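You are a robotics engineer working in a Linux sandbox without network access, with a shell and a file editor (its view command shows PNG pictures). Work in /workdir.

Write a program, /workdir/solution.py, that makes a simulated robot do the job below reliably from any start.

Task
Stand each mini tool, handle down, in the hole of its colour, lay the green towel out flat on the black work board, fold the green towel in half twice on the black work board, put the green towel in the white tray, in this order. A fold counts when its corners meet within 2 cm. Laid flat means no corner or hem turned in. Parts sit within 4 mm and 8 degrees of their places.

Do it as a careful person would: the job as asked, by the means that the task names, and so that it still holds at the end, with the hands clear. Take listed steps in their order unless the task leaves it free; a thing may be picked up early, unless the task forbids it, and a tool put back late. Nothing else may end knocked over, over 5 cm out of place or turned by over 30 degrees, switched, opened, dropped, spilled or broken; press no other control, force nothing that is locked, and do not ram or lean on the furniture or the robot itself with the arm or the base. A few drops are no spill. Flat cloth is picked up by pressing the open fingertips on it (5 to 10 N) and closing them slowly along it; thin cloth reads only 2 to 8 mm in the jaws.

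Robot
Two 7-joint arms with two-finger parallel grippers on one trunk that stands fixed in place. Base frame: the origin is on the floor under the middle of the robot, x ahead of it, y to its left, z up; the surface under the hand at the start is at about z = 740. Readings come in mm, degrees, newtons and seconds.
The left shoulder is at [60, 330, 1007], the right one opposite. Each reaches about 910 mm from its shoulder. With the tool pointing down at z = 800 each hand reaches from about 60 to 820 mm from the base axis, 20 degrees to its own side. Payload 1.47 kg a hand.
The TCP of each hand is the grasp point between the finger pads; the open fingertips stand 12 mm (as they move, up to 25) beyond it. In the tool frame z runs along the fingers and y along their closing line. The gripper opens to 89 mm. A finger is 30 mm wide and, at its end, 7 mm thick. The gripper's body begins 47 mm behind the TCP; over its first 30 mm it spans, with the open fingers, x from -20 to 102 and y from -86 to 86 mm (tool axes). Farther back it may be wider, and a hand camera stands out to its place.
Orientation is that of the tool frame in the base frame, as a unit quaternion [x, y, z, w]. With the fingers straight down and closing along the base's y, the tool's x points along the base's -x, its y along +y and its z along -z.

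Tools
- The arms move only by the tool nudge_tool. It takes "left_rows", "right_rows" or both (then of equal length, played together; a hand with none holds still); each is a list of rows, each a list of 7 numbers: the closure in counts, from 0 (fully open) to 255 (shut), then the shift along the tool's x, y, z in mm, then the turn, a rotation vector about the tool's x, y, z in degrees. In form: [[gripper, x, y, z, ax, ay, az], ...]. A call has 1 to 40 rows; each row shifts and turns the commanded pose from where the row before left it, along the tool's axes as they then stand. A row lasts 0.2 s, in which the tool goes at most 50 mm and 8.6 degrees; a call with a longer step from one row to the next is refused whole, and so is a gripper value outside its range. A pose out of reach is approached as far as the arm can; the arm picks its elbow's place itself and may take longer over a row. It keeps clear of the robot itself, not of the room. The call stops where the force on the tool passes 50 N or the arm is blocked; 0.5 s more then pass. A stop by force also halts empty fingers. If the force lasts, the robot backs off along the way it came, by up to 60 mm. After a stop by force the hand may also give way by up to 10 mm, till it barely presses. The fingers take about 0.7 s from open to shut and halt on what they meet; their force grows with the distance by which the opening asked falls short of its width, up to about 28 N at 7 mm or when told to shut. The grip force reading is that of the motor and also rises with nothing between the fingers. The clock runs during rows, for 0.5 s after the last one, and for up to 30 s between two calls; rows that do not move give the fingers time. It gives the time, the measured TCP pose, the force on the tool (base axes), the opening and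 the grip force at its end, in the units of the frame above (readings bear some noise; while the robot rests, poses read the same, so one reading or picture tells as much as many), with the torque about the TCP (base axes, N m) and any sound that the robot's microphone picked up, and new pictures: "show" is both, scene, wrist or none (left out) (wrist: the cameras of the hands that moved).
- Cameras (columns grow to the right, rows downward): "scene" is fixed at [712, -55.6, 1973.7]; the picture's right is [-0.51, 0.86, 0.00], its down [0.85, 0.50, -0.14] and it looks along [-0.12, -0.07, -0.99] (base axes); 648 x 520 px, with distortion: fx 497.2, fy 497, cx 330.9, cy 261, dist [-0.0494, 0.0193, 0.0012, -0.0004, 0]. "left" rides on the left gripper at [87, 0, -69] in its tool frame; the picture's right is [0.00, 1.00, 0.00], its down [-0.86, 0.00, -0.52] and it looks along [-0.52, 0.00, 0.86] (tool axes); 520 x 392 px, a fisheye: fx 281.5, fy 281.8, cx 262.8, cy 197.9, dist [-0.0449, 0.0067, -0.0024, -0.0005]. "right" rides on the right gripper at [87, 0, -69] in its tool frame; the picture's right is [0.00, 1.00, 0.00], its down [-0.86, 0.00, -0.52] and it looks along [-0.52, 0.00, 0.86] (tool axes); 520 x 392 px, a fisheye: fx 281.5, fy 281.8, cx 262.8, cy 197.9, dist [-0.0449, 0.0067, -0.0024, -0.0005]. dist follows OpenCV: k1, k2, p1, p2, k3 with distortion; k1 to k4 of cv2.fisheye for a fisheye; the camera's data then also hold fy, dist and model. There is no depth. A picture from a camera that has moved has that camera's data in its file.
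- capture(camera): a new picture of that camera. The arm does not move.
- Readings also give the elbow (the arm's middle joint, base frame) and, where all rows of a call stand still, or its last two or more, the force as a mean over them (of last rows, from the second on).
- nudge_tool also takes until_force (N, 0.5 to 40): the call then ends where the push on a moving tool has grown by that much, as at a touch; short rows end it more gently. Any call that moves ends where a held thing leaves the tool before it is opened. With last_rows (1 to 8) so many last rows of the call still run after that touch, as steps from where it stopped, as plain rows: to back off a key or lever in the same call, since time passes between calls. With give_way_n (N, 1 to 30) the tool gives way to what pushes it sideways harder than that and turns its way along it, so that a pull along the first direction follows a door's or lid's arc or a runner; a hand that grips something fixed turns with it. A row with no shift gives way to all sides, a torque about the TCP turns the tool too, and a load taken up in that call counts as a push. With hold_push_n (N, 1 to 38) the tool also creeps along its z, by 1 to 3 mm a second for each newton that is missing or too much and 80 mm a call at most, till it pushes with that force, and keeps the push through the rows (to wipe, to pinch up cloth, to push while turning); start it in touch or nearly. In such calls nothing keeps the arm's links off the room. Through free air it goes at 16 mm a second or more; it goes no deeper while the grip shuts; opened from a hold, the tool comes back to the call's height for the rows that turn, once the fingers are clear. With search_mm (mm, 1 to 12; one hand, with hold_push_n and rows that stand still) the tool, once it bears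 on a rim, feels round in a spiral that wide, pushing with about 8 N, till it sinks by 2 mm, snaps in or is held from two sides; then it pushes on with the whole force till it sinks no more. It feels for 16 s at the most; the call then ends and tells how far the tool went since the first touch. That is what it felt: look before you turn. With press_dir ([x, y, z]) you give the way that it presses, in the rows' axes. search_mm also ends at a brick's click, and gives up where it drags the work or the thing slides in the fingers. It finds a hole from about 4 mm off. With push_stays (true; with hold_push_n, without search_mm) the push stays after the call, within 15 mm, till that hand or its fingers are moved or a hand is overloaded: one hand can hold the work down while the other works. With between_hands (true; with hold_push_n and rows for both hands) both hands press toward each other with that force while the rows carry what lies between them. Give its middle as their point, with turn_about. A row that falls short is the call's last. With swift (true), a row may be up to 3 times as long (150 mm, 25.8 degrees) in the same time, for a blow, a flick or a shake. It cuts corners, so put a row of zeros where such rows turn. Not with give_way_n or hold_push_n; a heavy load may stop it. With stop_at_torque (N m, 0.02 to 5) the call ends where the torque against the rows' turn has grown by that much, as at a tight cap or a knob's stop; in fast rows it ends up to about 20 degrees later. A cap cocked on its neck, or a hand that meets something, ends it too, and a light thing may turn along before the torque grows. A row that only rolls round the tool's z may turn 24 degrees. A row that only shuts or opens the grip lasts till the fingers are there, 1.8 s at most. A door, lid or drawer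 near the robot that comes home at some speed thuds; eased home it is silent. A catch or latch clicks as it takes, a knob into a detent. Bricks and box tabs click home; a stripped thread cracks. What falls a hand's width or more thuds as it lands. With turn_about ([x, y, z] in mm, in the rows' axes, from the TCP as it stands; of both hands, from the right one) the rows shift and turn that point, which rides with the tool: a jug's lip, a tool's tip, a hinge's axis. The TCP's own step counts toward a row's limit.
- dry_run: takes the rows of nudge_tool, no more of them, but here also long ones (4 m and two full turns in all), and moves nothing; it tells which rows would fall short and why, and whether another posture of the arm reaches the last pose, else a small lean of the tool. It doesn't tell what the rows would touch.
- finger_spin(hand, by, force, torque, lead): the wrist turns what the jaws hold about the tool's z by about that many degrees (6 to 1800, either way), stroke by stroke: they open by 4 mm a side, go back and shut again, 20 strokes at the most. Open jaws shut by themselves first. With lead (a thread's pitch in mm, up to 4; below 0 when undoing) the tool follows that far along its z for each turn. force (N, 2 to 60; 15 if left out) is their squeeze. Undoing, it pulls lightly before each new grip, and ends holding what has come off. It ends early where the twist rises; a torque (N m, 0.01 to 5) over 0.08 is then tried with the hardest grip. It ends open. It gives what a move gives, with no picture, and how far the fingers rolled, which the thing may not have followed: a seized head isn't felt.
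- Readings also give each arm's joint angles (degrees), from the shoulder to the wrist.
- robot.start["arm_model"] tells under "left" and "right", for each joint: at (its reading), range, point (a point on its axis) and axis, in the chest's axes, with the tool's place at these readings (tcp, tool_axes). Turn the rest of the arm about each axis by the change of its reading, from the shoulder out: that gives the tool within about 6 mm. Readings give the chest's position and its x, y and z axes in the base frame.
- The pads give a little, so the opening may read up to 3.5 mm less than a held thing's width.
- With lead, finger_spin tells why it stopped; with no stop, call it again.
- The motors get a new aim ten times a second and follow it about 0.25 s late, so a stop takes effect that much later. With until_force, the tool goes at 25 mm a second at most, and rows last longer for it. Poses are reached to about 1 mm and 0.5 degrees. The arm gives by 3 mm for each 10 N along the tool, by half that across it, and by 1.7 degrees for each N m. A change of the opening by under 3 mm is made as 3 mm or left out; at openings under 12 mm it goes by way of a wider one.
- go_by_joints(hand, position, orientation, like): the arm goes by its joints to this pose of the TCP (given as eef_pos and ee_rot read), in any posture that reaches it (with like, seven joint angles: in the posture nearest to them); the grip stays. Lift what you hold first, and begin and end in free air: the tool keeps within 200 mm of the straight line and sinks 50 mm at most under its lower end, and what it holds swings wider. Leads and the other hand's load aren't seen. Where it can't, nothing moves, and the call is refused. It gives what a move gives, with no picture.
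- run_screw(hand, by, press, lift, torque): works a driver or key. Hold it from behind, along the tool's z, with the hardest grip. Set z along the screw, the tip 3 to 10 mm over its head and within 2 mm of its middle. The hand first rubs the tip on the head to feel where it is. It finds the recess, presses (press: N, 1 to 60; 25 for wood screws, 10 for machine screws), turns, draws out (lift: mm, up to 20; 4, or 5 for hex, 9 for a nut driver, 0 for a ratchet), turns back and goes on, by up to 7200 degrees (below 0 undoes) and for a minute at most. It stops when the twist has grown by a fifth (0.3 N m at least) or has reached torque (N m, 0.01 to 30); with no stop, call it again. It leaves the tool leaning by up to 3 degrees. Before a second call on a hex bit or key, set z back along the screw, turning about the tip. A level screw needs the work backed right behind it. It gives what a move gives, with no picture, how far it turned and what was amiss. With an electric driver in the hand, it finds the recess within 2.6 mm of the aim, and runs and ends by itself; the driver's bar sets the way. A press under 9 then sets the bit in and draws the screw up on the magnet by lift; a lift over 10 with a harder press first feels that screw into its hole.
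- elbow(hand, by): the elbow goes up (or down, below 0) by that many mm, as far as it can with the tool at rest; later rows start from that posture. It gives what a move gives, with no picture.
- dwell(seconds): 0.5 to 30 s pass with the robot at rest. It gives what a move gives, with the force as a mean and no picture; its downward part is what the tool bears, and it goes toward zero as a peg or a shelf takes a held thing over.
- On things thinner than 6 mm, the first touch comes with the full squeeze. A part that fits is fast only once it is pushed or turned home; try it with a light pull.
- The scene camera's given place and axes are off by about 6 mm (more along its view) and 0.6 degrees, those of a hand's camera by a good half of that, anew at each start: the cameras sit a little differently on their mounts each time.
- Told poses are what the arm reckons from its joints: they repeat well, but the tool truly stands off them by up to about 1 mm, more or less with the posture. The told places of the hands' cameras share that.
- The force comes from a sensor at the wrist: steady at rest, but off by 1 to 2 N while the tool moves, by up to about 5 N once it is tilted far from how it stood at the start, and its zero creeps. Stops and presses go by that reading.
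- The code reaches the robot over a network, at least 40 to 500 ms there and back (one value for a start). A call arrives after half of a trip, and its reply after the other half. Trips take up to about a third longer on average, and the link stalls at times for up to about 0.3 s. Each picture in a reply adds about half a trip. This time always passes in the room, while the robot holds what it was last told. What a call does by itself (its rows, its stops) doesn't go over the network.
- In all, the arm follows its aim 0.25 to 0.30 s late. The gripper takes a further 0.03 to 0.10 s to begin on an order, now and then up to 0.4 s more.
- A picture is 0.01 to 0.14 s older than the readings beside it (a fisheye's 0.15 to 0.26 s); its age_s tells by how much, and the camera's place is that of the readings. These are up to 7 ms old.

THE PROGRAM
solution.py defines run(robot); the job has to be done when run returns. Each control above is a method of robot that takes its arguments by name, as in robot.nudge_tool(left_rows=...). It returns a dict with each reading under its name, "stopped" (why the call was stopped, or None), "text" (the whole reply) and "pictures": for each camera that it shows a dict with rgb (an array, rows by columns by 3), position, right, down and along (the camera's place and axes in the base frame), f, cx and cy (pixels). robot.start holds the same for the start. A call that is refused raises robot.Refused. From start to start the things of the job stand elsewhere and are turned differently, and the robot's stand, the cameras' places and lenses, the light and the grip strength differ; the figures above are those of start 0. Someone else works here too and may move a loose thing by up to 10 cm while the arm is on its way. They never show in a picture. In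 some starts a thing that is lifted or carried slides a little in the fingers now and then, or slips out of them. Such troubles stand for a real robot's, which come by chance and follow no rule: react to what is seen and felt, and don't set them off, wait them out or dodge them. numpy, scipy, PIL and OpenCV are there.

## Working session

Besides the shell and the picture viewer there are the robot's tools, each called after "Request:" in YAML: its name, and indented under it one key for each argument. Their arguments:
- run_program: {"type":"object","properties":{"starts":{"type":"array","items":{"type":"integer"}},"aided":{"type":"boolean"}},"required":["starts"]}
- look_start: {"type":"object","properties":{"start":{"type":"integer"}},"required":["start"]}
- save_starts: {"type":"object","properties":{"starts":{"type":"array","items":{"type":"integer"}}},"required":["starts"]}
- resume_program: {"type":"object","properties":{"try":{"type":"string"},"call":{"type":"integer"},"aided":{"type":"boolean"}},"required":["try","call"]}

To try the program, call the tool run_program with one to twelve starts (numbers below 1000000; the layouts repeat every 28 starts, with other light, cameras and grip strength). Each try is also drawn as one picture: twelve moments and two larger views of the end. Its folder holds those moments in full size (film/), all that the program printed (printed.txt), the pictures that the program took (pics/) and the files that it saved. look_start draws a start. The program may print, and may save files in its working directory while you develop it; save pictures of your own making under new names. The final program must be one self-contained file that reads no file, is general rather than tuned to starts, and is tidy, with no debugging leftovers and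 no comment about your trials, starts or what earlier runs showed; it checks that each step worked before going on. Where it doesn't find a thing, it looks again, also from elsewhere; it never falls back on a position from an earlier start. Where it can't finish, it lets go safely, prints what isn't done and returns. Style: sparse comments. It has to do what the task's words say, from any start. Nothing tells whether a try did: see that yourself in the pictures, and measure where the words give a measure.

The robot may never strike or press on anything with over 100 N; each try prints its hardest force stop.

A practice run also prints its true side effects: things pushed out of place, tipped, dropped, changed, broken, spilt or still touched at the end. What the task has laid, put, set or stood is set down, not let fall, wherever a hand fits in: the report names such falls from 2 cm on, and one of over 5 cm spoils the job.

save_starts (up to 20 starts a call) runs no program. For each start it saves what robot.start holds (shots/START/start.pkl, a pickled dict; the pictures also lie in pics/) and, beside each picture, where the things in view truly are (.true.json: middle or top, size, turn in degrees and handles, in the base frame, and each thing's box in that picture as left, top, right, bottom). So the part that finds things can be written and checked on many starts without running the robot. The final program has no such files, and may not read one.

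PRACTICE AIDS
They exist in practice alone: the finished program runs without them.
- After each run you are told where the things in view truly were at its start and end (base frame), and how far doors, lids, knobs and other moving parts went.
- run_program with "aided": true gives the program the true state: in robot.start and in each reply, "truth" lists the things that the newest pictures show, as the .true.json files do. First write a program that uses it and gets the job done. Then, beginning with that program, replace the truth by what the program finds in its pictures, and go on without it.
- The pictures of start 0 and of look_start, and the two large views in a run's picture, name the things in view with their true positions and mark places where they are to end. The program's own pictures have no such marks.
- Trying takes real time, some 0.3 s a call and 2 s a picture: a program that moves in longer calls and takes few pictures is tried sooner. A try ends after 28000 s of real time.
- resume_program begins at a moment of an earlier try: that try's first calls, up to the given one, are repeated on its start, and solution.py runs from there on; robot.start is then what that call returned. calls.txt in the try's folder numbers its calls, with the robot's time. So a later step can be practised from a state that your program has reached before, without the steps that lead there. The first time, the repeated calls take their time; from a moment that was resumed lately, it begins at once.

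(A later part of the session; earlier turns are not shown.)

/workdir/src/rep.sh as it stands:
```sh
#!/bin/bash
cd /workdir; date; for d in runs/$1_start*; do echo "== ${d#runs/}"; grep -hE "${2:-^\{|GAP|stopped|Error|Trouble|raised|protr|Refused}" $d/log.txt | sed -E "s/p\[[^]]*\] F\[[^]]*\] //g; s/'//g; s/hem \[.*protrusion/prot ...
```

Request:
run_program:
  starts: [180,183,184,194,173,171,169,178,185,177,188,191]
  aided: true

```text
start 180: the program ran to its end; ended at 269 s after 101 calls; force stops 0; side effects: none; picture: runs/038_start180/film.png
truly, at the start (base frame, mm): mini trowel middle [485.0, 130.0, 756.0], turned 179.0 degrees; mini dibber middle [529.0, 134.0, 756.0], turned 179.0 degrees; mini rake middle [573.0, 132.0, 758.0], turned 179.0 degrees; mini brush middle [617.0, 136.0, 756.0], turned 178.0 degrees; mini spade middle [661.0, 134.0, 756.0], turned 179.0 degrees; mini lifter middle [705.0, 133.0, 756.0], turned 179.0 degrees; mini tamper middle [749.0, 138.0, 756.0], turned 179.0 degrees; mini pick middle [793.0, 132.0, 756.0], turned 180.0 degrees; green towel middle [725.0, -255.0, 750.0], its own corners [[531.0, -73.0, 750.0], [492.0, -370.0, 752.0], [911.0, -429.0, 750.0], [949.0, -132.0, 750.0]], 100% lying open; black work board top [725.0, -235.0, 749.0], turned -90.0 degrees; tray top [625.0, -560.0, 753.0], turned -90.0 degrees
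truly, at the end (base frame, mm): mini trowel middle [485.0, 130.0, 756.0], turned 179.0 degrees; mini dibber middle [529.0, 134.0, 756.0], turned 179.0 degrees; mini rake middle [573.0, 132.0, 758.0], turned 179.0 degrees; mini brush middle [617.0, 136.0, 756.0], turned 178.0 degrees; mini spade middle [661.0, 134.0, 756.0], turned 179.0 degrees; mini lifter middle [705.0, 133.0, 756.0], turned 179.0 degrees; mini tamper middle [749.0, 138.0, 756.0], turned 179.0 degrees; mini pick middle [793.0, 132.0, 756.0], turned 180.0 degrees; green towel middle [615.0, -558.0, 757.0], its own corners [[513.0, -488.0, 754.0], [513.0, -490.0, 757.0], [519.0, -501.0, 760.0], [524.0, -495.0, 754.0]], 28% lying open; black work board top [725.0, -235.0, 749.0], turned -90.0 degrees; tray top [625.0, -560.0, 753.0], turned -90.0 degrees; white tray middle [625.0, -560.0, 764.0], turned -90.0 degrees; tool block middle [640.0, -7.0, 769.0], turned 0.0 degrees; planted trough middle [495.0, -910.0, 790.0], turned -90.0 degrees; tube end middle [377.0, -819.0, 755.0], turned 37.0 degrees; tube end middle [333.0, -819.0, 755.0], turned 48.0 degrees

start 183: the program ran to its end; ended at 266 s after 99 calls; force stops 0; side effects: none; picture: runs/038_start183/film.png
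truly, at the start (base frame, mm): mini trowel middle [485.0, 180.0, 756.0], turned 179.0 degrees; mini dibber middle [529.0, 184.0, 756.0], turned 179.0 degrees; mini rake middle [573.0, 182.0, 758.0], turned 179.0 degrees; mini brush middle [617.0, 186.0, 756.0], turned 178.0 degrees; mini spade middle [661.0, 184.0, 756.0], turned 179.0 degrees; mini lifter middle [705.0, 183.0, 756.0], turned 179.0 degrees; mini tamper middle [749.0, 188.0, 756.0], turned 179.0 degrees; mini pick middle [793.0, 182.0, 756.0], turned 180.0 degrees; green towel middle [706.0, -193.0, 750.0], its own corners [[494.0, -31.0, 750.0], [486.0, -331.0, 752.0], [908.0, -348.0, 750.0], [917.0, -47.0, 750.0]], 100% lying open; black work board top [725.0, -185.0, 749.0], turned -90.0 degrees; tray top [625.0, -510.0, 753.0], turned -90.0 degrees; tool block middle [640.0, 43.0, 769.0], turned 0.0 degrees; black work board middle [725.0, -185.0, 744.0], turned -90.0 degrees
truly, at the end (base frame, mm): mini trowel middle [485.0, 180.0, 756.0], turned 179.0 degrees; mini dibber middle [529.0, 184.0, 756.0], turned 179.0 degrees; mini rake middle [573.0, 182.0, 758.0], turned 179.0 degrees; mini brush middle [617.0, 186.0, 756.0], turned 178.0 degrees; mini spade middle [661.0, 184.0, 756.0], turned 179.0 degrees; mini lifter middle [705.0, 183.0, 756.0], turned 179.0 degrees; mini tamper middle [749.0, 188.0, 756.0], turned 179.0 degrees; mini pick middle [793.0, 182.0, 756.0], turned 180.0 degrees; green towel middle [638.0, -500.0, 765.0], its own corners [[526.0, -431.0, 754.0], [509.0, -435.0, 754.0], [512.0, -457.0, 760.0], [661.0, -469.0, 754.0]], 25% lying open; black work board top [725.0, -185.0, 749.0], turned -90.0 degrees; tray top [625.0, -510.0, 753.0], turned -90.0 degrees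; white tray middle [625.0, -510.0, 764.0], turned -90.0 degrees; tool block middle [640.0, 43.0, 769.0], turned 0.0 degrees; planted trough middle [495.0, -860.0, 790.0], turned -90.0 degrees; tube end middle [333.0, -769.0, 755.0], turned 48.0 degrees
truly, parts that move: light switch rocker turns from -7 (shut) to 7 (open) degrees: 7 at the start, 7 to 7 on the way, 7 at the end

start 184: the program ran to its end; ended at 271 s after 108 calls; force stops 0; side effects: none; picture: runs/038_start184/film.png
truly, at the start (base frame, mm): mini trowel middle [485.0, 130.0, 756.0], turned 179.0 degrees; mini dibber middle [529.0, 134.0, 756.0], turned 179.0 degrees; mini rake middle [573.0, 132.0, 758.0], turned 179.0 degrees; mini brush middle [617.0, 136.0, 756.0], turned 178.0 degrees; mini spade middle [661.0, 134.0, 756.0], turned 179.0 degrees; mini lifter middle [705.0, 133.0, 756.0], turned 179.0 degrees; mini tamper middle [749.0, 138.0, 756.0], turned 179.0 degrees; mini pick middle [793.0, 132.0, 756.0], turned 180.0 degrees; green towel middle [664.0, -220.0, 750.0], its own corners [[437.0, -80.0, 750.0], [459.0, -380.0, 752.0], [881.0, -353.0, 750.0], [859.0, -54.0, 750.0]], 100% lying open; black work board top [725.0, -235.0, 749.0], turned -90.0 degrees; tray top [625.0, -560.0, 753.0], turned -90.0 degrees; black work board middle [725.0, -235.0, 744.0], turned -90.0 degrees; tool block middle [640.0, -7.0, 769.0], turned 0.0 degrees; white tray middle [625.0, -560.0, 764.0], turned -90.0 degrees
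truly, at the end (base frame, mm): mini trowel middle [485.0, 130.0, 756.0], turned 179.0 degrees; mini dibber middle [529.0, 134.0, 756.0], turned 179.0 degrees; mini rake middle [573.0, 132.0, 758.0], turned 179.0 degrees; mini brush middle [617.0, 136.0, 756.0], turned 178.0 degrees; mini spade middle [661.0, 134.0, 756.0], turned 179.0 degrees; mini lifter middle [705.0, 133.0, 756.0], turned 179.0 degrees; mini tamper middle [749.0, 138.0, 756.0], turned 179.0 degrees; mini pick middle [793.0, 132.0, 756.0], turned 180.0 degrees; green towel middle [617.0, -555.0, 757.0], its own corners [[514.0, -491.0, 754.0], [509.0, -490.0, 760.0], [512.0, -511.0, 759.0], [525.0, -490.0, 754.0]], 26% lying open; black work board top [725.0, -235.0, 749.0], turned -90.0 degrees; tray top [625.0, -560.0, 753.0], turned -90.0 degrees; white tray middle [625.0, -560.0, 764.0], turned -90.0 degrees; tool block middle [640.0, -7.0, 769.0], turned 0.0 degrees; planted trough middle [495.0, -910.0, 790.0], turned -90.0 degrees; tube end middle [377.0, -819.0, 755.0], turned 37.0 degrees; tube end middle [333.0, -819.0, 755.0], turned 48.0 degrees
truly, parts that move: light switch rocker turns from -7 (shut) to 7 (open) degrees: 7 at the start, 7 to 7 on the way, 7 at the end

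start 194: the program ran to its end; ended at 311 s after 114 calls; force stops 0; side effects: none; picture: runs/038_start194/film.png
truly, at the start (base frame, mm): mini trowel middle [485.0, 130.0, 756.0], turned 179.0 degrees; mini dibber middle [529.0, 134.0, 756.0], turned 179.0 degrees; mini rake middle [573.0, 132.0, 758.0], turned 179.0 degrees; mini brush middle [617.0, 136.0, 756.0], turned 178.0 degrees; mini spade middle [661.0, 134.0, 756.0], turned 179.0 degrees; mini lifter middle [705.0, 133.0, 756.0], turned 179.0 degrees; mini tamper middle [749.0, 138.0, 756.0], turned 179.0 degrees; mini pick middle [793.0, 132.0, 756.0], turned 180.0 degrees; green towel middle [659.0, -216.0, 750.0], its own corners [[454.0, -46.0, 750.0], [434.0, -346.0, 752.0], [855.0, -378.0, 750.0], [875.0, -79.0, 750.0]], 100% lying open; black work board top [725.0, -235.0, 749.0], turned -90.0 degrees; tray top [625.0, -560.0, 753.0], turned -90.0 degrees; white tray middle [625.0, -560.0, 764.0], turned -90.0 degrees; black work board middle [725.0, -235.0, 744.0], turned -90.0 degrees
truly, at the end (base frame, mm): mini trowel middle [485.0, 130.0, 756.0], turned 179.0 degrees; mini dibber middle [529.0, 134.0, 756.0], turned 179.0 degrees; mini rake middle [573.0, 132.0, 758.0], turned 179.0 degrees; mini brush middle [617.0, 136.0, 756.0], turned 178.0 degrees; mini spade middle [661.0, 134.0, 756.0], turned 179.0 degrees; mini lifter middle [705.0, 133.0, 756.0], turned 179.0 degrees; mini tamper middle [749.0, 138.0, 756.0], turned 179.0 degrees; mini pick middle [793.0, 132.0, 756.0], turned 180.0 degrees; green towel middle [615.0, -563.0, 759.0], its own corners [[523.0, -484.0, 754.0], [523.0, -481.0, 773.0], [528.0, -494.0, 780.0], [526.0, -496.0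, 754.0]], 26% lying open; black work board top [725.0, -235.0, 749.0], turned -90.0 degrees; tray top [625.0, -560.0, 753.0], turned -90.0 degrees; white tray middle [625.0, -560.0, 764.0], turned -90.0 degrees; tool block middle [640.0, -7.0, 769.0], turned 0.0 degrees; planted trough middle [495.0, -910.0, 790.0], turned -90.0 degrees; tube end middle [333.0, -819.0, 755.0], turned 48.0 degrees; tube end middle [289.0, -819.0, 755.0], turned 37.0 degrees
truly, parts that move: light switch rocker turns from -7 (shut) to 7 (open) degrees: 7 at the start, 7 to 7 on the way, 7 at the end

start 173: the program ran to its end; ended at 608 s after 202 calls; force stops 0; side effects: none; picture: runs/038_start173/film.png
truly, at the start (base frame, mm): mini trowel middle [485.0, 330.0, 756.0], turned 179.0 degrees; mini dibber middle [529.0, 334.0, 756.0], turned 179.0 degrees; mini rake middle [573.0, 332.0, 758.0], turned 179.0 degrees; mini brush middle [617.0, 336.0, 756.0], turned 178.0 degrees; mini spade middle [661.0, 334.0, 756.0], turned 179.0 degrees; mini lifter middle [705.0, 333.0, 756.0], turned 179.0 degrees; mini tamper middle [749.0, 338.0, 756.0], turned 179.0 degrees; mini pick middle [793.0, 332.0, 756.0], turned 180.0 degrees; green towel middle [641.0, -12.0, 750.0], its own corners [[419.0, 132.0, 741.0], [433.0, -167.0, 751.0], [855.0, -149.0, 750.0], [839.0, 150.0, 750.0]], 100% lying open; black work board top [725.0, -35.0, 749.0], turned -90.0 degrees; tray top [625.0, -360.0, 753.0], turned -90.0 degrees
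truly, at the end (base frame, mm): mini trowel middle [624.0, 210.0, 827.0], turned -80.0 degrees; mini dibber middle [528.0, 178.0, 823.0], turned -80.0 degrees; mini rake middle [688.0, 212.0, 825.0], turned -80.0 degrees; mini brush middle [751.0, 210.0, 821.0], turned -83.0 degrees; mini spade middle [661.0, 334.0, 756.0], turned 179.0 degrees; mini lifter middle [720.0, 177.0, 824.0], turned -83.0 degrees; mini tamper middle [591.0, 177.0, 819.0], turned -80.0 degrees; mini pick middle [656.0, 178.0, 825.0], turned -86.0 degrees; green towel middle [616.0, -356.0, 759.0], its own corners [[532.0, -270.0, 755.0], [514.0, -278.0, 754.0], [520.0, -293.0, 758.0], [531.0, -283.0, 754.0]], 28% lying open; black work board top [725.0, -35.0, 749.0], turned -90.0 degrees; tray top [625.0, -360.0, 753.0], turned -90.0 degrees; white tray middle [625.0, -360.0, 764.0], turned -90.0 degrees; tool block middle [640.0, 193.0, 769.0], turned 0.0 degrees; planted trough middle [495.0, -710.0, 790.0], turned -90.0 degrees; tube end middle [377.0, -619.0, 755.0], turned 37.0 degrees; tube end middle [333.0, -619.0, 755.0], turned 48.0 degrees
truly, parts that move: light switch rocker turns from -7 (shut) to 7 (open) degrees: 7 at the start, 7 to 7 on the way, 7 at the end

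start 171: the program ran to its end; ended at 325 s after 116 calls; force stops 0; side effects: none; picture: runs/038_start171/film.png
truly, at the start (base frame, mm): mini trowel middle [485.0, 180.0, 756.0], turned 179.0 degrees; mini dibber middle [529.0, 184.0, 756.0], turned 179.0 degrees; mini rake middle [573.0, 182.0, 758.0], turned 179.0 degrees; mini brush middle [617.0, 186.0, 756.0], turned 178.0 degrees; mini spade middle [661.0, 184.0, 756.0], turned 179.0 degrees; mini lifter middle [705.0, 183.0, 756.0], turned 179.0 degrees; mini tamper middle [749.0, 188.0, 756.0], turned 179.0 degrees; mini pick middle [793.0, 182.0, 756.0], turned 180.0 degrees; green towel middle [652.0, -182.0, 750.0], its own corners [[407.0, -82.0, 741.0], [476.0, -373.0, 752.0], [888.0, -279.0, 750.0], [818.0, 13.0, 750.0]], 100% lying open; black work board top [725.0, -185.0, 749.0], turned -90.0 degrees; tray top [625.0, -510.0, 753.0], turned -90.0 degrees
truly, at the end (base frame, mm): mini trowel middle [485.0, 180.0, 756.0], turned 179.0 degrees; mini dibber middle [529.0, 184.0, 756.0], turned 179.0 degrees; mini rake middle [573.0, 182.0, 758.0], turned 179.0 degrees; mini brush middle [617.0, 186.0, 756.0], turned 178.0 degrees; mini spade middle [661.0, 184.0, 756.0], turned 179.0 degrees; mini lifter middle [705.0, 183.0, 756.0], turned 179.0 degrees; mini tamper middle [749.0, 188.0, 756.0], turned 179.0 degrees; mini pick middle [793.0, 182.0, 756.0], turned 180.0 degrees; green towel middle [624.0, -513.0, 764.0], its own corners [[522.0, -430.0, 754.0], [512.0, -454.0, 755.0], [545.0, -429.0, 757.0], [641.0, -521.0, 754.0]], 25% lying open; black work board top [725.0, -185.0, 749.0], turned -90.0 degrees; tray top [625.0, -510.0, 753.0], turned -90.0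 degrees; white tray middle [625.0, -510.0, 764.0], turned -90.0 degrees; tool block middle [640.0, 43.0, 769.0], turned 0.0 degrees; planted trough middle [495.0, -860.0, 790.0], turned -90.0 degrees; tube end middle [333.0, -769.0, 755.0], turned 48.0 degrees

start 169: the program ran to its end; ended at 594 s after 231 calls; force stops 0; side effects: none; picture: runs/038_start169/film.png
truly, at the start (base frame, mm): mini trowel middle [485.0, 230.0, 756.0], turned 179.0 degrees; mini dibber middle [529.0, 234.0, 756.0], turned 179.0 degrees; mini rake middle [573.0, 232.0, 758.0], turned 179.0 degrees; mini brush middle [617.0, 236.0, 756.0], turned 178.0 degrees; mini spade middle [661.0, 234.0, 756.0], turned 179.0 degrees; mini lifter middle [705.0, 233.0, 756.0], turned 179.0 degrees; mini tamper middle [749.0, 238.0, 756.0], turned 179.0 degrees; mini pick middle [793.0, 232.0, 756.0], turned 180.0 degrees; green towel middle [725.0, -178.0, 750.0], its own corners [[512.0, -18.0, 750.0], [506.0, -318.0, 752.0], [929.0, -331.0, 750.0], [934.0, -31.0, 750.0]], 100% lying open; black work board top [725.0, -135.0, 749.0], turned -90.0 degrees; tray top [625.0, -460.0, 753.0], turned -90.0 degrees; black work board middle [725.0, -135.0, 744.0], turned -90.0 degrees
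truly, at the end (base frame, mm): mini trowel middle [624.0, 110.0, 827.0], turned -83.0 degrees; mini dibber middle [529.0, 77.0, 823.0], turned -83.0 degrees; mini rake middle [688.0, 112.0, 825.0], turned -80.0 degrees; mini brush middle [752.0, 110.0, 821.0], turned -82.0 degrees; mini spade middle [661.0, 234.0, 756.0], turned 179.0 degrees; mini lifter middle [720.0, 78.0, 824.0], turned -81.0 degrees; mini tamper middle [592.0, 78.0, 819.0], turned -80.0 degrees; mini pick middle [657.0, 78.0, 825.0], turned -88.0 degrees; green towel middle [597.0, -467.0, 758.0], its own corners [[501.0, -387.0, 756.0], [507.0, -381.0, 756.0], [515.0, -398.0, 766.0], [505.0, -392.0, 754.0]], 26% lying open; black work board top [725.0, -135.0, 749.0], turned -90.0 degrees; tray top [625.0, -460.0, 753.0], turned -90.0 degrees; white tray middle [625.0, -460.0, 764.0], turned -90.0 degrees; tool block middle [640.0, 93.0, 769.0], turned 0.0 degrees; planted trough middle [495.0, -810.0, 790.0], turned -90.0 degrees; tube end middle [377.0, -719.0, 755.0], turned 37.0 degrees; tube end middle [333.0, -719.0, 755.0], turned 48.0 degrees
truly, parts that move: light switch rocker turns from -7 (shut) to 7 (open) degrees: 7 at the start, 7 to 7 on the way, 7 at the end

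start 178: the program ran to its end; ended at 286 s after 107 calls; force stops 0; side effects: none; picture: runs/038_start178/film.png
truly, at the start (base frame, mm): mini trowel middle [485.0, 230.0, 756.0], turned 179.0 degrees; mini dibber middle [529.0, 234.0, 756.0], turned 179.0 degrees; mini rake middle [573.0, 232.0, 758.0], turned 179.0 degrees; mini brush middle [617.0, 236.0, 756.0], turned 178.0 degrees; mini spade middle [661.0, 234.0, 756.0], turned 179.0 degrees; mini lifter middle [705.0, 233.0, 756.0], turned 179.0 degrees; mini tamper middle [749.0, 238.0, 756.0], turned 179.0 degrees; mini pick middle [793.0, 232.0, 756.0], turned 180.0 degrees; green towel middle [663.0, -121.0, 750.0], its own corners [[440.0, 25.0, 750.0], [454.0, -275.0, 752.0], [876.0, -260.0, 750.0], [863.0, 40.0, 750.0]], 100% lying open; black work board top [725.0, -135.0, 749.0], turned -90.0 degrees; tray top [625.0, -460.0, 753.0], turned -90.0 degrees; tool block middle [640.0, 93.0, 769.0], turned 0.0 degrees; black work board middle [725.0, -135.0, 744.0], turned -90.0 degrees
truly, at the end (base frame, mm): mini trowel middle [485.0, 230.0, 756.0], turned 179.0 degrees; mini dibber middle [529.0, 234.0, 756.0], turned 179.0 degrees; mini rake middle [573.0, 232.0, 758.0], turned 179.0 degrees; mini brush middle [617.0, 236.0, 756.0], turned 178.0 degrees; mini spade middle [661.0, 234.0, 756.0], turned 179.0 degrees; mini lifter middle [705.0, 233.0, 756.0], turned 179.0 degrees; mini tamper middle [749.0, 238.0, 756.0], turned 179.0 degrees; mini pick middle [793.0, 232.0, 756.0], turned 180.0 degrees; green towel middle [626.0, -458.0, 764.0], its own corners [[510.0, -393.0, 757.0], [510.0, -382.0, 755.0], [513.0, -391.0, 759.0], [636.0, -462.0, 754.0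]], 26% lying open; black work board top [725.0, -135.0, 749.0], turned -90.0 degrees; tray top [625.0, -460.0, 753.0], turned -90.0 degrees; white tray middle [625.0, -460.0, 764.0], turned -90.0 degrees; tool block middle [640.0, 93.0, 769.0], turned 0.0 degrees; planted trough middle [495.0, -810.0, 790.0], turned -90.0 degrees; tube end middle [333.0, -719.0, 755.0], turned 48.0 degrees
truly, parts that move: light switch rocker turns from -7 (shut) to 7 (open) degrees: 7 at the start, 7 to 7 on the way, 7 at the end

start 185: the program ran to its end; ended at 472 s after 176 calls; force stops 0; side effects: none; picture: runs/038_start185/film.png
truly, at the start (base frame, mm): mini trowel middle [485.0, 230.0, 756.0], turned 179.0 degrees; mini dibber middle [529.0, 234.0, 756.0], turned 179.0 degrees; mini rake middle [573.0, 232.0, 758.0], turned 179.0 degrees; mini brush middle [617.0, 236.0, 756.0], turned 178.0 degrees; mini spade middle [661.0, 234.0, 756.0], turned 179.0 degrees; mini lifter middle [705.0, 233.0, 756.0], turned 179.0 degrees; mini tamper middle [749.0, 238.0, 756.0], turned 179.0 degrees; mini pick middle [793.0, 232.0, 756.0], turned 180.0 degrees; green towel middle [630.0, -114.0, 749.0], its own corners [[417.0, 43.0, 741.0], [414.0, -256.0, 744.0], [836.0, -264.0, 750.0], [838.0, 36.0, 750.0]], 100% lying open; black work board top [725.0, -135.0, 749.0], turned -90.0 degrees; tray top [625.0, -460.0, 753.0], turned -90.0 degrees
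truly, at the end (base frame, mm): mini trowel middle [624.0, 110.0, 827.0], turned -80.0 degrees; mini dibber middle [528.0, 78.0, 823.0], turned -82.0 degrees; mini rake middle [687.0, 112.0, 825.0], turned -80.0 degrees; mini brush middle [752.0, 110.0, 821.0], turned -82.0 degrees; mini spade middle [560.0, 110.0, 823.0], turned -80.0 degrees; mini lifter middle [720.0, 78.0, 824.0], turned -82.0 degrees; mini tamper middle [592.0, 77.0, 819.0], turned 120.0 degrees; mini pick middle [656.0, 78.0, 825.0], turned -87.0 degrees; green towel middle [655.0, -462.0, 768.0], its own corners [[725.0, -379.0, 754.0], [513.0, -398.0, 754.0], [514.0, -406.0, 755.0], [686.0, -418.0, 754.0]], 24% lying open; black work board top [725.0, -135.0, 749.0], turned -90.0 degrees; tray top [625.0, -460.0, 753.0], turned -90.0 degrees; white tray middle [625.0, -460.0, 764.0], turned -90.0 degrees; tool block middle [640.0, 93.0, 769.0], turned 0.0 degrees; planted trough middle [495.0, -810.0, 790.0], turned -90.0 degrees; tube end middle [377.0, -719.0, 755.0], turned 37.0 degrees; tube end middle [333.0, -719.0, 755.0], turned 48.0 degrees
truly, parts that move: light switch rocker turns from -7 (shut) to 7 (open) degrees: 7 at the start, 7 to 7 on the way, 7 at the end

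start 177: the program ran to its end; ended at 318 s after 123 calls; force stops 0; side effects: none; picture: runs/038_start177/film.png
truly, at the start (base frame, mm): mini trowel middle [485.0, 230.0, 756.0], turned 179.0 degrees; mini dibber middle [529.0, 234.0, 756.0], turned 179.0 degrees; mini rake middle [573.0, 232.0, 758.0], turned 179.0 degrees; mini brush middle [617.0, 236.0, 756.0], turned 178.0 degrees; mini spade middle [661.0, 234.0, 756.0], turned 179.0 degrees; mini lifter middle [705.0, 233.0, 756.0], turned 179.0 degrees; mini tamper middle [749.0, 238.0, 756.0], turned 179.0 degrees; mini pick middle [793.0, 232.0, 756.0], turned 180.0 degrees; green towel middle [671.0, -121.0, 750.0], its own corners [[418.0, -43.0, 743.0], [513.0, -328.0, 752.0], [915.0, -195.0, 750.0], [816.0, 88.0, 750.0]], 100% lying open; black work board top [725.0, -135.0, 749.0], turned -90.0 degrees; tray top [625.0, -460.0, 753.0], turned -90.0 degrees; white tray middle [625.0, -460.0, 764.0], turned -90.0 degrees; tool block middle [640.0, 95.0, 770.0], turned 1.0 degrees; black work board middle [725.0, -135.0, 744.0], turned -90.0 degrees
truly, at the end (base frame, mm): mini trowel middle [485.0, 230.0, 756.0], turned 179.0 degrees; mini dibber middle [529.0, 234.0, 756.0], turned 179.0 degrees; mini rake middle [573.0, 232.0, 758.0], turned 179.0 degrees; mini brush middle [617.0, 236.0, 756.0], turned 178.0 degrees; mini spade middle [661.0, 234.0, 756.0], turned 179.0 degrees; mini lifter middle [705.0, 233.0, 756.0], turned 179.0 degrees; mini tamper middle [749.0, 238.0, 756.0], turned 179.0 degrees; mini pick middle [793.0, 232.0, 756.0], turned 180.0 degrees; green towel middle [659.0, -457.0, 769.0], its own corners [[700.0, -432.0, 754.0], [516.0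, -393.0, 754.0], [517.0, -405.0, 756.0], [677.0, -481.0, 754.0]], 25% lying open; black work board top [725.0, -135.0, 749.0], turned -90.0 degrees; tray top [625.0, -460.0, 753.0], turned -90.0 degrees; white tray middle [625.0, -460.0, 764.0], turned -90.0 degrees; tool block middle [639.0, 95.0, 769.0], turned 0.0 degrees; planted trough middle [495.0, -810.0, 790.0], turned -90.0 degrees; tube end middle [333.0, -719.0, 755.0], turned 48.0 degrees

start 188: the program ran to its end; ended at 481 s after 169 calls; force stops 0; side effects: none; picture: runs/038_start188/film.png
truly, at the start (base frame, mm): mini trowel middle [485.0, 230.0, 756.0], turned 179.0 degrees; mini dibber middle [529.0, 234.0, 756.0], turned 179.0 degrees; mini rake middle [573.0, 232.0, 758.0], turned 179.0 degrees; mini brush middle [617.0, 236.0, 756.0], turned 178.0 degrees; mini spade middle [661.0, 234.0, 756.0], turned 179.0 degrees; mini lifter middle [705.0, 233.0, 756.0], turned 179.0 degrees; mini tamper middle [749.0, 238.0, 756.0], turned 179.0 degrees; mini pick middle [793.0, 232.0, 756.0], turned 180.0 degrees; green towel middle [650.0, -157.0, 750.0], its own corners [[425.0, -15.0, 745.0], [444.0, -315.0, 752.0], [866.0, -292.0, 750.0], [846.0, 7.0, 750.0]], 100% lying open; black work board top [725.0, -135.0, 749.0], turned -90.0 degrees; tray top [625.0, -460.0, 753.0], turned -90.0 degrees; tool block middle [640.0, 93.0, 769.0], turned 0.0 degrees
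truly, at the end (base frame, mm): mini trowel middle [624.0, 110.0, 827.0], turned -79.0 degrees; mini dibber middle [527.0, 79.0, 823.0], turned -81.0 degrees; mini rake middle [688.0, 112.0, 825.0], turned -79.0 degrees; mini brush middle [753.0, 109.0, 821.0], turned -79.0 degrees; mini spade middle [561.0, 110.0, 823.0], turned -80.0 degrees; mini lifter middle [719.0, 77.0, 824.0], turned -81.0 degrees; mini tamper middle [592.0, 78.0, 819.0], turned -79.0 degrees; mini pick middle [655.0, 77.0, 825.0], turned -85.0 degrees; green towel middle [610.0, -449.0, 759.0], its own corners [[506.0, -386.0, 756.0], [502.0, -389.0, 756.0], [507.0, -398.0, 760.0], [527.0, -401.0, 754.0]], 25% lying open; black work board top [725.0, -135.0, 749.0], turned -90.0 degrees; tray top [625.0, -460.0, 753.0], turned -90.0 degrees; white tray middle [625.0, -460.0, 764.0], turned -90.0 degrees; tool block middle [640.0, 94.0, 769.0], turned 0.0 degrees; planted trough middle [495.0, -810.0, 790.0], turned -90.0 degrees; tube end middle [377.0, -719.0, 755.0], turned 37.0 degrees; tube end middle [333.0, -719.0, 755.0], turned 48.0 degrees

start 191: the program ran to its end; ended at 265 s after 105 calls; force stops 0; side effects: none; picture: runs/038_start191/film.png
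truly, at the start (base frame, mm): mini trowel middle [485.0, 230.0, 756.0], turned 179.0 degrees; mini dibber middle [529.0, 234.0, 756.0], turned 179.0 degrees; mini rake middle [573.0, 232.0, 758.0], turned 179.0 degrees; mini brush middle [617.0, 236.0, 756.0], turned 178.0 degrees; mini spade middle [661.0, 234.0, 756.0], turned 179.0 degrees; mini lifter middle [705.0, 233.0, 756.0], turned 179.0 degrees; mini tamper middle [749.0, 238.0, 756.0], turned 179.0 degrees; mini pick middle [793.0, 232.0, 756.0], turned 180.0 degrees; green towel middle [637.0, -137.0, 749.0], its own corners [[443.0, 46.0, 750.0], [405.0, -252.0, 743.0], [822.0, -312.0, 750.0], [862.0, -14.0, 750.0]], 100% lying open; black work board top [725.0, -135.0, 749.0], turned -90.0 degrees; tray top [625.0, -460.0, 753.0], turned -90.0 degrees; black work board middle [725.0, -135.0, 744.0], turned -90.0 degrees
truly, at the end (base frame, mm): mini trowel middle [485.0, 230.0, 756.0], turned 179.0 degrees; mini dibber middle [529.0, 234.0, 756.0], turned 179.0 degrees; mini rake middle [573.0, 232.0, 758.0], turned 179.0 degrees; mini brush middle [617.0, 236.0, 756.0], turned 178.0 degrees; mini spade middle [661.0, 234.0, 756.0], turned 179.0 degrees; mini lifter middle [705.0, 233.0, 756.0], turned 179.0 degrees; mini tamper middle [749.0, 238.0, 756.0], turned 179.0 degrees; mini pick middle [793.0, 232.0, 756.0], turned 180.0 degrees; green towel middle [620.0, -454.0, 758.0], its own corners [[530.0, -374.0, 755.0], [512.0, -387.0, 754.0], [516.0, -398.0, 757.0], [530.0, -387.0, 754.0]], 28% lying open; black work board top [725.0, -135.0, 749.0], turned -90.0 degrees; tray top [625.0, -460.0, 753.0], turned -90.0 degrees; white tray middle [625.0, -460.0, 764.0], turned -90.0 degrees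; tool block middle [640.0, 93.0, 769.0], turned 0.0 degrees; planted trough middle [495.0, -810.0, 790.0], turned -90.0 degrees; tube end middle [333.0, -719.0, 755.0], turned 48.0 degrees
truly, parts that move: light switch rocker turns from -7 (shut) to 7 (open) degrees: 7 at the start, 7 to 7 on the way, 7 at the end
```

```bash
cd /workdir; sh src/rep.sh 038 '^\{|GAP|stopped|Error|Trouble|raised l|Refused|TEXT|PRINT|OFF|SHORT|MOVED|search' | sed -E 's/ t [0-9.]+ true \[\[[^;]*//g; s/ g[0-9]+//g; s/raised //g' | cut -c1-900
```

```text
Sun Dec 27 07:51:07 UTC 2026
== 038_start169
{over3: 24, f3: 47, dx: -4, tools: 1, s: 0}; MOVED tube end [-44. 0. 0.] t 31.9 hand [ 67.3 1099.2 265.3]; MOVED tube end [-44. 0. 0.] t 31.9 hand [ 111.3 1099.2 265.3]; MOVED tube end [88. 0. 0.] t 33.3 hand [ 23.3 1099.3 265.3]; MOVED tube end [-44. 0. 0.] t 33.3 hand [ 67.3 1099.3 265.3]; MOVED tube end [-44. 0. 0.] t 33.3 hand [ 111.3 1099.3 265.3]; MOVED tube end [88. 0. 0.] t 43.3 hand [ 23.1 1099.1 265.3]; MOVED tube end [-44. 0. 0.] t 43.3 hand [ 67.1 1099.1 265.3]; MOVED tube end [-44. 0. 0.] t 43.3 hand [ 111.1 1099.1 265.3]; MOVED tube end [88. 0. 0.] t 46.4 hand [328.8 982. 98.3]; MOVED tube end [-44. 0. 0.] t 46.4 hand [372.8 982. 98.3]; MOVED tube end [44. 0. 0.] t 47.8 hand [328.5 959.5 49.1]; MOVED tube end [-44. 0. 0.] t 47.8 hand [372.5 959.5 49.1]; MOVED tube end [44. 0. 0.] t 52.7 hand [328.7 959.8 20.4]; MOVED tube end [-44. 0. 0.] t 52.7 hand [372.7 959.8 20.4]; MOV
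== 038_start171
{over3: 28, f3: 43, dx: -4, pl: 15, pr: 25, s: -50}; OFF [6.7, 0.5] My [0.15, 0.15]; l w2.3 | r w2.3;GAP1 fold1 [7, -17] [28, -16] [211. 218.] [299. 306.]; l w3.2 | r w2.9;GAP2 MAX 33 rel [[17, 8, 0], [8, 12, 3], [21, -18, 9]] [147. 125.] [213. 208.]; l w40.3 | r w4.3; MOVED tube end [-88. 0. 0.] t 320.3 hand [110.7 852.1 234.2]; MOVED tube end [88. 0. 0.] t 322.3 hand [ 22.8 852.1 234.2]; MOVED tube end [-44. 0. 0.] t 324.7 hand [ 66.7 852. 234.3];GAP3 MAX 149 rel [[-119, 91, 0], [-129, 67, 1], [-96, 92, 3]] [190. 208.] [111. 150.] t 324;
== 038_start173
{over3: 24, f3: 43, dx: 0, tools: 1, s: 100}; MOVED tube end [-44. 0. 0.] t 36.0 hand [ 67.2 998.9 265.5]; MOVED tube end [-44. 0. 0.] t 36.0 hand [111.2 998.9 265.5]; MOVED tube end [-44. 0. 0.] t 36.0 hand [155.2 998.9 265.5]; MOVED tube end [132. 0. 0.] t 37.7 hand [ 23.2 998.8 265.5]; MOVED tube end [-44. 0. 0.] t 37.7 hand [ 67.2 998.8 265.5]; MOVED tube end [-44. 0. 0.] t 37.7 hand [111.2 998.8 265.5]; MOVED tube end [-44. 0. 0.] t 37.7 hand [155.2 998.8 265.5]; MOVED tube end [132. 0. 0.] t 47.3 hand [ 23.3 998.4 265.2]; MOVED tube end [-44. 0. 0.] t 47.3 hand [ 67.3 998.4 265.2]; MOVED tube end [-44. 0. 0.] t 47.3 hand [111.3 998.4 265.2]; MOVED tube end [-44. 0. 0.] t 47.3 hand [155.3 998.4 265.2]; MOVED tube end [132. 0. 0.] t 50.6 hand [327.9 979.2 99.2]; MOVED tube end [-44. 0. 0.] t 50.6 hand [371.9 979.2 99.2]; MOVED tube end [-44. 0. 0.] t 50.6 hand [415.9 979.2 99.2]; MOV
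== 038_start177
{over3: 26, f3: 45, dx: -7, pl: 15, pr: 25, s: 0}; MOVED tube end [-44. 0. 0.] t 33.5 hand [ 67.1 1099.4 264.5]; MOVED tube end [-44. 0. 0.] t 33.5 hand [ 111.1 1099.4 264.5]; MOVED tube end [88. 0. 0.] t 35.0 hand [ 23.1 1099.4 264.5]; MOVED tube end [-44. 0. 0.] t 35.0 hand [ 67.1 1099.4 264.5]; MOVED tube end [-44. 0. 0.] t 35.0 hand [ 111.1 1099.4 264.5]; MOVED tube end [88. 0. 0.] t 105.1 hand [ 23.3 1098.3 265.4]; MOVED tube end [-44. 0. 0.] t 105.1 hand [ 67.3 1098.3 265.4]; MOVED tube end [-44. 0. 0.] t 105.1 hand [ 111.3 1098.3 265.4]; MOVED tube end [88. 0. 0.] t 114.3 hand [ 23.3 1098.4 265.4]; MOVED tube end [-44. 0. 0.] t 114.3 hand [ 67.3 1098.4 265.4]; MOVED tube end [-44. 0. 0.] t 114.3 hand [ 111.3 1098.4 265.4]; OFF [-0.4, 1.3] My [0.16, 0.13]; l w2.3 | r w2.3;GAP1 fold1 [8, -4] [3, -4] [210. 212.] [301. 307.]; l w2.3 | r w2.9;GAP2 MAX 20 rel [[6, 8, 1], [-2, 14, 3], [-
== 038_start178
{over3: 28, f3: 47, dx: 0, pl: 15, pr: 25, s: 0}; MOVED tube end [-44. 0. 0.] t 31.8 hand [ 66.7 1099.3 264.9]; MOVED tube end [-44. 0. 0.] t 31.8 hand [ 110.7 1099.3 264.9]; MOVED tube end [88. 0. 0.] t 33.4 hand [ 22.7 1099.3 264.9]; MOVED tube end [-44. 0. 0.] t 33.4 hand [ 66.7 1099.3 264.9]; MOVED tube end [-44. 0. 0.] t 33.4 hand [ 110.7 1099.3 264.9]; MOVED tube end [88. 0. 0.] t 41.7 hand [ 22.7 1099.1 264.9]; MOVED tube end [-44. 0. 0.] t 41.7 hand [ 66.7 1099.1 264.9]; MOVED tube end [-44. 0. 0.] t 41.7 hand [ 110.7 1099.1 264.9]; OFF [1.1, -1.5] My [0.03, 0.09]; l w2.4 | r w2.4;GAP1 fold1 [6, -7] [9, -6] [210. 212.] [301. 310.]; l w3.2 | r w2.8;GAP2 MAX 18 rel [[6, 8, 1], [17, 7, 2], [7, 1, 5]] [160. 140.] [214. 209.]; MOVED tube end [88. 0. 0.] t 217.3 hand [ 23. 849.3 237.2]; l w39.6 | r w4.1; MOVED tube end [-44. 0. 0.] t 275.9 hand [ 67. 849.3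 237.2]; MOVED tube end [44. 0
== 038_start180
{over3: 24, f3: 43, dx: -4, s: -100}; OFF [-0.4, 1.6] My [0.06, 0.08]; l w2.4 | r w2.4;GAP1 fold1 [9, -6] [7, -5] [207. 213.] [301. 308.]; l w2.8 | r w2.8;GAP2 MAX 19 rel [[3, 12, 1], [2, 8, 3], [-8, -4, 5]] [153. 138.] [214. 209.]; l w39.9 | r w4.5; MOVED tube end [-44. 0. 0.] t 259.3 hand [ 65.3 846.7 238.5]; MOVED tube end [44. 0. 0.] t 261.4 hand [ 21.3 846.7 238.5]; MOVED tube end [-44. 0. 0.] t 261.4 hand [ 65.3 846.7 238.5]; MOVED tube end [44. 0. 0.] t 263.3 hand [ 21.4 846.7 238.5]; MOVED tube end [-44. 0. 0.] t 263.3 hand [ 65.4 846.7 238.5]; MOVED tube end [44. 0. 0.] t 264.8 hand [ 21.4 846.6 238.4]; MOVED tube end [-44. 0. 0.] t 264.8 hand [ 65.4 846.6 238.4]; MOVED tube end [44. 0. 0.] t 266.9 hand [ 21.4 846.8 238.5]; MOVED tube end [-44. 0. 0.] t 266.9 hand [ 65.4 846.8 238.5]; MOVED tube end [44. 0. 0.] t 268.4 hand [ 21.4 846.7 238.5]; MOVED tube end [-44. 0. 0.] t 268.
== 038_start183
{over3: 28, f3: 43, dx: -4, pl: 15, pr: 25, s: -50}; OFF [4.0, 1.3] My [0.11, 0.13]; l w2.4 | r w2.4;GAP1 fold1 [9, -3] [5, -3] [211. 212.] [301. 309.]; l w2.4 | r w2.8;GAP2 MAX 22 rel [[-2, 15, 0], [1, 14, 1], [-16, 2, 9]] [153. 139.] [213. 207.]; l w40.4 | r w12.4; MOVED tube end [-44. 0. 0.] t 256.8 hand [ 67.1 850.3 235.6]; MOVED tube end [44. 0. 0.] t 258.9 hand [ 23.1 850.3 235.6]; MOVED tube end [-44. 0. 0.] t 258.9 hand [ 67.1 850.3 235.6]; MOVED tube end [44. 0. 0.] t 260.9 hand [ 23.2 850.3 235.6]; MOVED tube end [-44. 0. 0.] t 260.9 hand [ 67.2 850.3 235.6]; MOVED tube end [44. 0. 0.] t 262.4 hand [ 23.2 850.2 235.6]; MOVED tube end [-44. 0. 0.] t 262.4 hand [ 67.2 850.2 235.6]; MOVED tube end [44. 0. 0.] t 264.4 hand [ 23.2 850.4 235.7]; MOVED tube end [-44. 0. 0.] t 264.4 hand [ 67.2 850.4 235.7]; MOVED tube end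 [44. 0. 0.] t 266.0 hand [ 23.1 850.3 235.6]; MOVED tube end [-
== 038_start184
{over3: 24, f3: 47, dx: -4, s: -100}; OFF [3.3, 1.6] My [0.03, 0.16]; l w2.3 | r w2.3;GAP1 fold1 [10, -2] [7, -3] [210. 212.] [300. 310.]; l w2.3 | r w2.8;GAP2 MAX 22 rel [[-1, 15, 0], [-1, 9, 2], [-19, 2, 5]] [151. 135.] [215. 210.]; l w40.5 | r w4.4; MOVED tube end [-44. 0. 0.] t 265.2 hand [ 65.9 849. 235.5]; MOVED tube end [44. 0. 0.] t 267.1 hand [ 21.9 848.9 235.5]; MOVED tube end [-44. 0. 0.] t 267.1 hand [ 65.9 848.9 235.5]; MOVED tube end [44. 0. 0.] t 269.1 hand [ 21.9 848.9 235.5]; MOVED tube end [-44. 0. 0.] t 269.1 hand [ 65.9 848.9 235.5]; MOVED tube end [44. 0. 0.] t 271.3 hand [ 21.9 848.9 235.5]; MOVED tube end [-44. 0. 0.] t 271.3 hand [ 65.9 848.9 235.5];GAP3 MAX 25 rel [[-11, -1, 0], [-16, 0, 6], [-13, -21, 5]] [209. 210.] [149. 142.] t 271;
== 038_start185
{over3: 22, f3: 40, dx: -7, tools: 1, s: 0}; MOVED tube end [-44. 0. 0.] t 33.0 hand [ 67.2 1099.8 263.8]; MOVED tube end [-44. 0. 0.] t 33.0 hand [ 111.2 1099.8 263.8]; MOVED tube end [88. 0. 0.] t 34.4 hand [ 23.2 1099.8 263.8]; MOVED tube end [-44. 0. 0.] t 34.4 hand [ 67.2 1099.8 263.8]; MOVED tube end [-44. 0. 0.] t 34.4 hand [ 111.2 1099.8 263.8]; MOVED tube end [88. 0. 0.] t 42.3 hand [ 23.2 1099.8 263.7]; MOVED tube end [-44. 0. 0.] t 42.3 hand [ 67.2 1099.8 263.7]; MOVED tube end [-44. 0. 0.] t 42.3 hand [ 111.2 1099.8 263.7]; MOVED tube end [88. 0. 0.] t 45.4 hand [328.6 981.8 99.1]; MOVED tube end [-44. 0. 0.] t 45.4 hand [372.6 981.8 99.1]; MOVED tube end [44. 0. 0.] t 47.0 hand [328.3 959.3 48.1]; MOVED tube end [-44. 0. 0.] t 47.0 hand [372.3 959.3 48.1]; MOVED tube end [44. 0. 0.] t 51.7 hand [328.7 960. 20.7]; MOVED tube end [-44. 0. 0.] t 51.7 hand [372.7 960. 20.7]; MOV
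== 038_start188
{over3: 26, f3: 45, dx: -4, tools: 1, s: 0}; MOVED tube end [-44. 0. 0.] t 34.5 hand [ 67.1 1099.7 265.1]; MOVED tube end [-44. 0. 0.] t 34.5 hand [ 111.1 1099.7 265.1]; MOVED tube end [88. 0. 0.] t 36.1 hand [ 23.1 1099.7 265. ]; MOVED tube end [-44. 0. 0.] t 36.1 hand [ 67.1 1099.7 265. ]; MOVED tube end [-44. 0. 0.] t 36.1 hand [ 111.1 1099.7 265. ]; MOVED tube end [88. 0. 0.] t 44.3 hand [ 23. 1099.7 265. ]; MOVED tube end [-44. 0. 0.] t 44.3 hand [ 67. 1099.7 265. ]; MOVED tube end [-44. 0. 0.] t 44.3 hand [ 111. 1099.7 265. ]; MOVED tube end [88. 0. 0.] t 47.5 hand [327.9 978.5 98.6]; MOVED tube end [-44. 0. 0.] t 47.5 hand [371.9 978.5 98.6]; MOVED tube end [44. 0. 0.] t 49.2 hand [327.2 957.2 48.3]; MOVED tube end [-44. 0. 0.] t 49.2 hand [371.2 957.2 48.3]; MOVED tube end [44. 0. 0.] t 54.3 hand [327.7 958. 20.7]; MOVED tube end [-44. 0. 0.] t 54.3 hand [371.7 958. 20.7]; MOVED 
== 038_start191
{over3: 22, f3: 45, dx: -4, pl: 15, pr: 25, s: 0}; MOVED tube end [-44. 0. 0.] t 34.5 hand [ 67.4 1100. 264.8]; MOVED tube end [-44. 0. 0.] t 34.5 hand [ 111.4 1100. 264.8]; MOVED tube end [88. 0. 0.] t 36.0 hand [ 23.4 1100. 264.8]; MOVED tube end [-44. 0. 0.] t 36.0 hand [ 67.4 1100. 264.8]; MOVED tube end [-44. 0. 0.] t 36.0 hand [ 111.4 1100. 264.8]; MOVED tube end [88. 0. 0.] t 44.0 hand [ 23.3 1099.8 264.5]; MOVED tube end [-44. 0. 0.] t 44.0 hand [ 67.3 1099.8 264.5]; MOVED tube end [-44. 0. 0.] t 44.0 hand [ 111.3 1099.8 264.5]; OFF [1.4, -0.7] My [0.14, 0.18]; l w2.3 | r w2.3;GAP1 fold1 [8, -5] [7, -5] [212. 209.] [300. 306.]; l w2.3 | r w2.9;GAP2 MAX 12 rel [[5, 9, 1], [4, 9, 3], [-5, 2, 5]] [152. 134.] [211. 210.]; l w39.6 | r w4.0; MOVED tube end [44. 0. 0.] t 264.5 hand [ 66.2 847.3 237. ];GAP3 MAX 27 rel [[0, 13, 1], [-18, 0, 0], [-14, -11, 3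]] [217. 207.] [136. 135.] t 264
== 038_start194
{over3: 28, f3: 47, dx: -4, pl: 15, pr: 25, s: -100}; OFF [2.3, 0.5] My [0.08, 0.15]; l w2.3 | r w2.0;GAP1 fold1 [15, -10] [7, -10] [211. 183.] [307. 301.]; stopped: stopped in row 9 (left hand): the held thing left the tool; the commanded pose is now the ; l w2.9 | r w2.9;GAP2 MAX 23 rel [[11, 14, 1], [10, 4, 3], [-2, -5, 5]] [159. 146.] [212. 206.]; l w39.6 | r w4.0; MOVED tube end [88. 0. 0.] t 311.2 hand [ 64.2 848.5 235.5]; MOVED tube end [-44. 0. 0.] t 311.2 hand [108.2 848.5 235.5];GAP3 MAX 28 rel [[-3, 12, 0], [-3, 15, 19], [2, 2, 26]] [202. 210.] [141. 147.] t 311;
```

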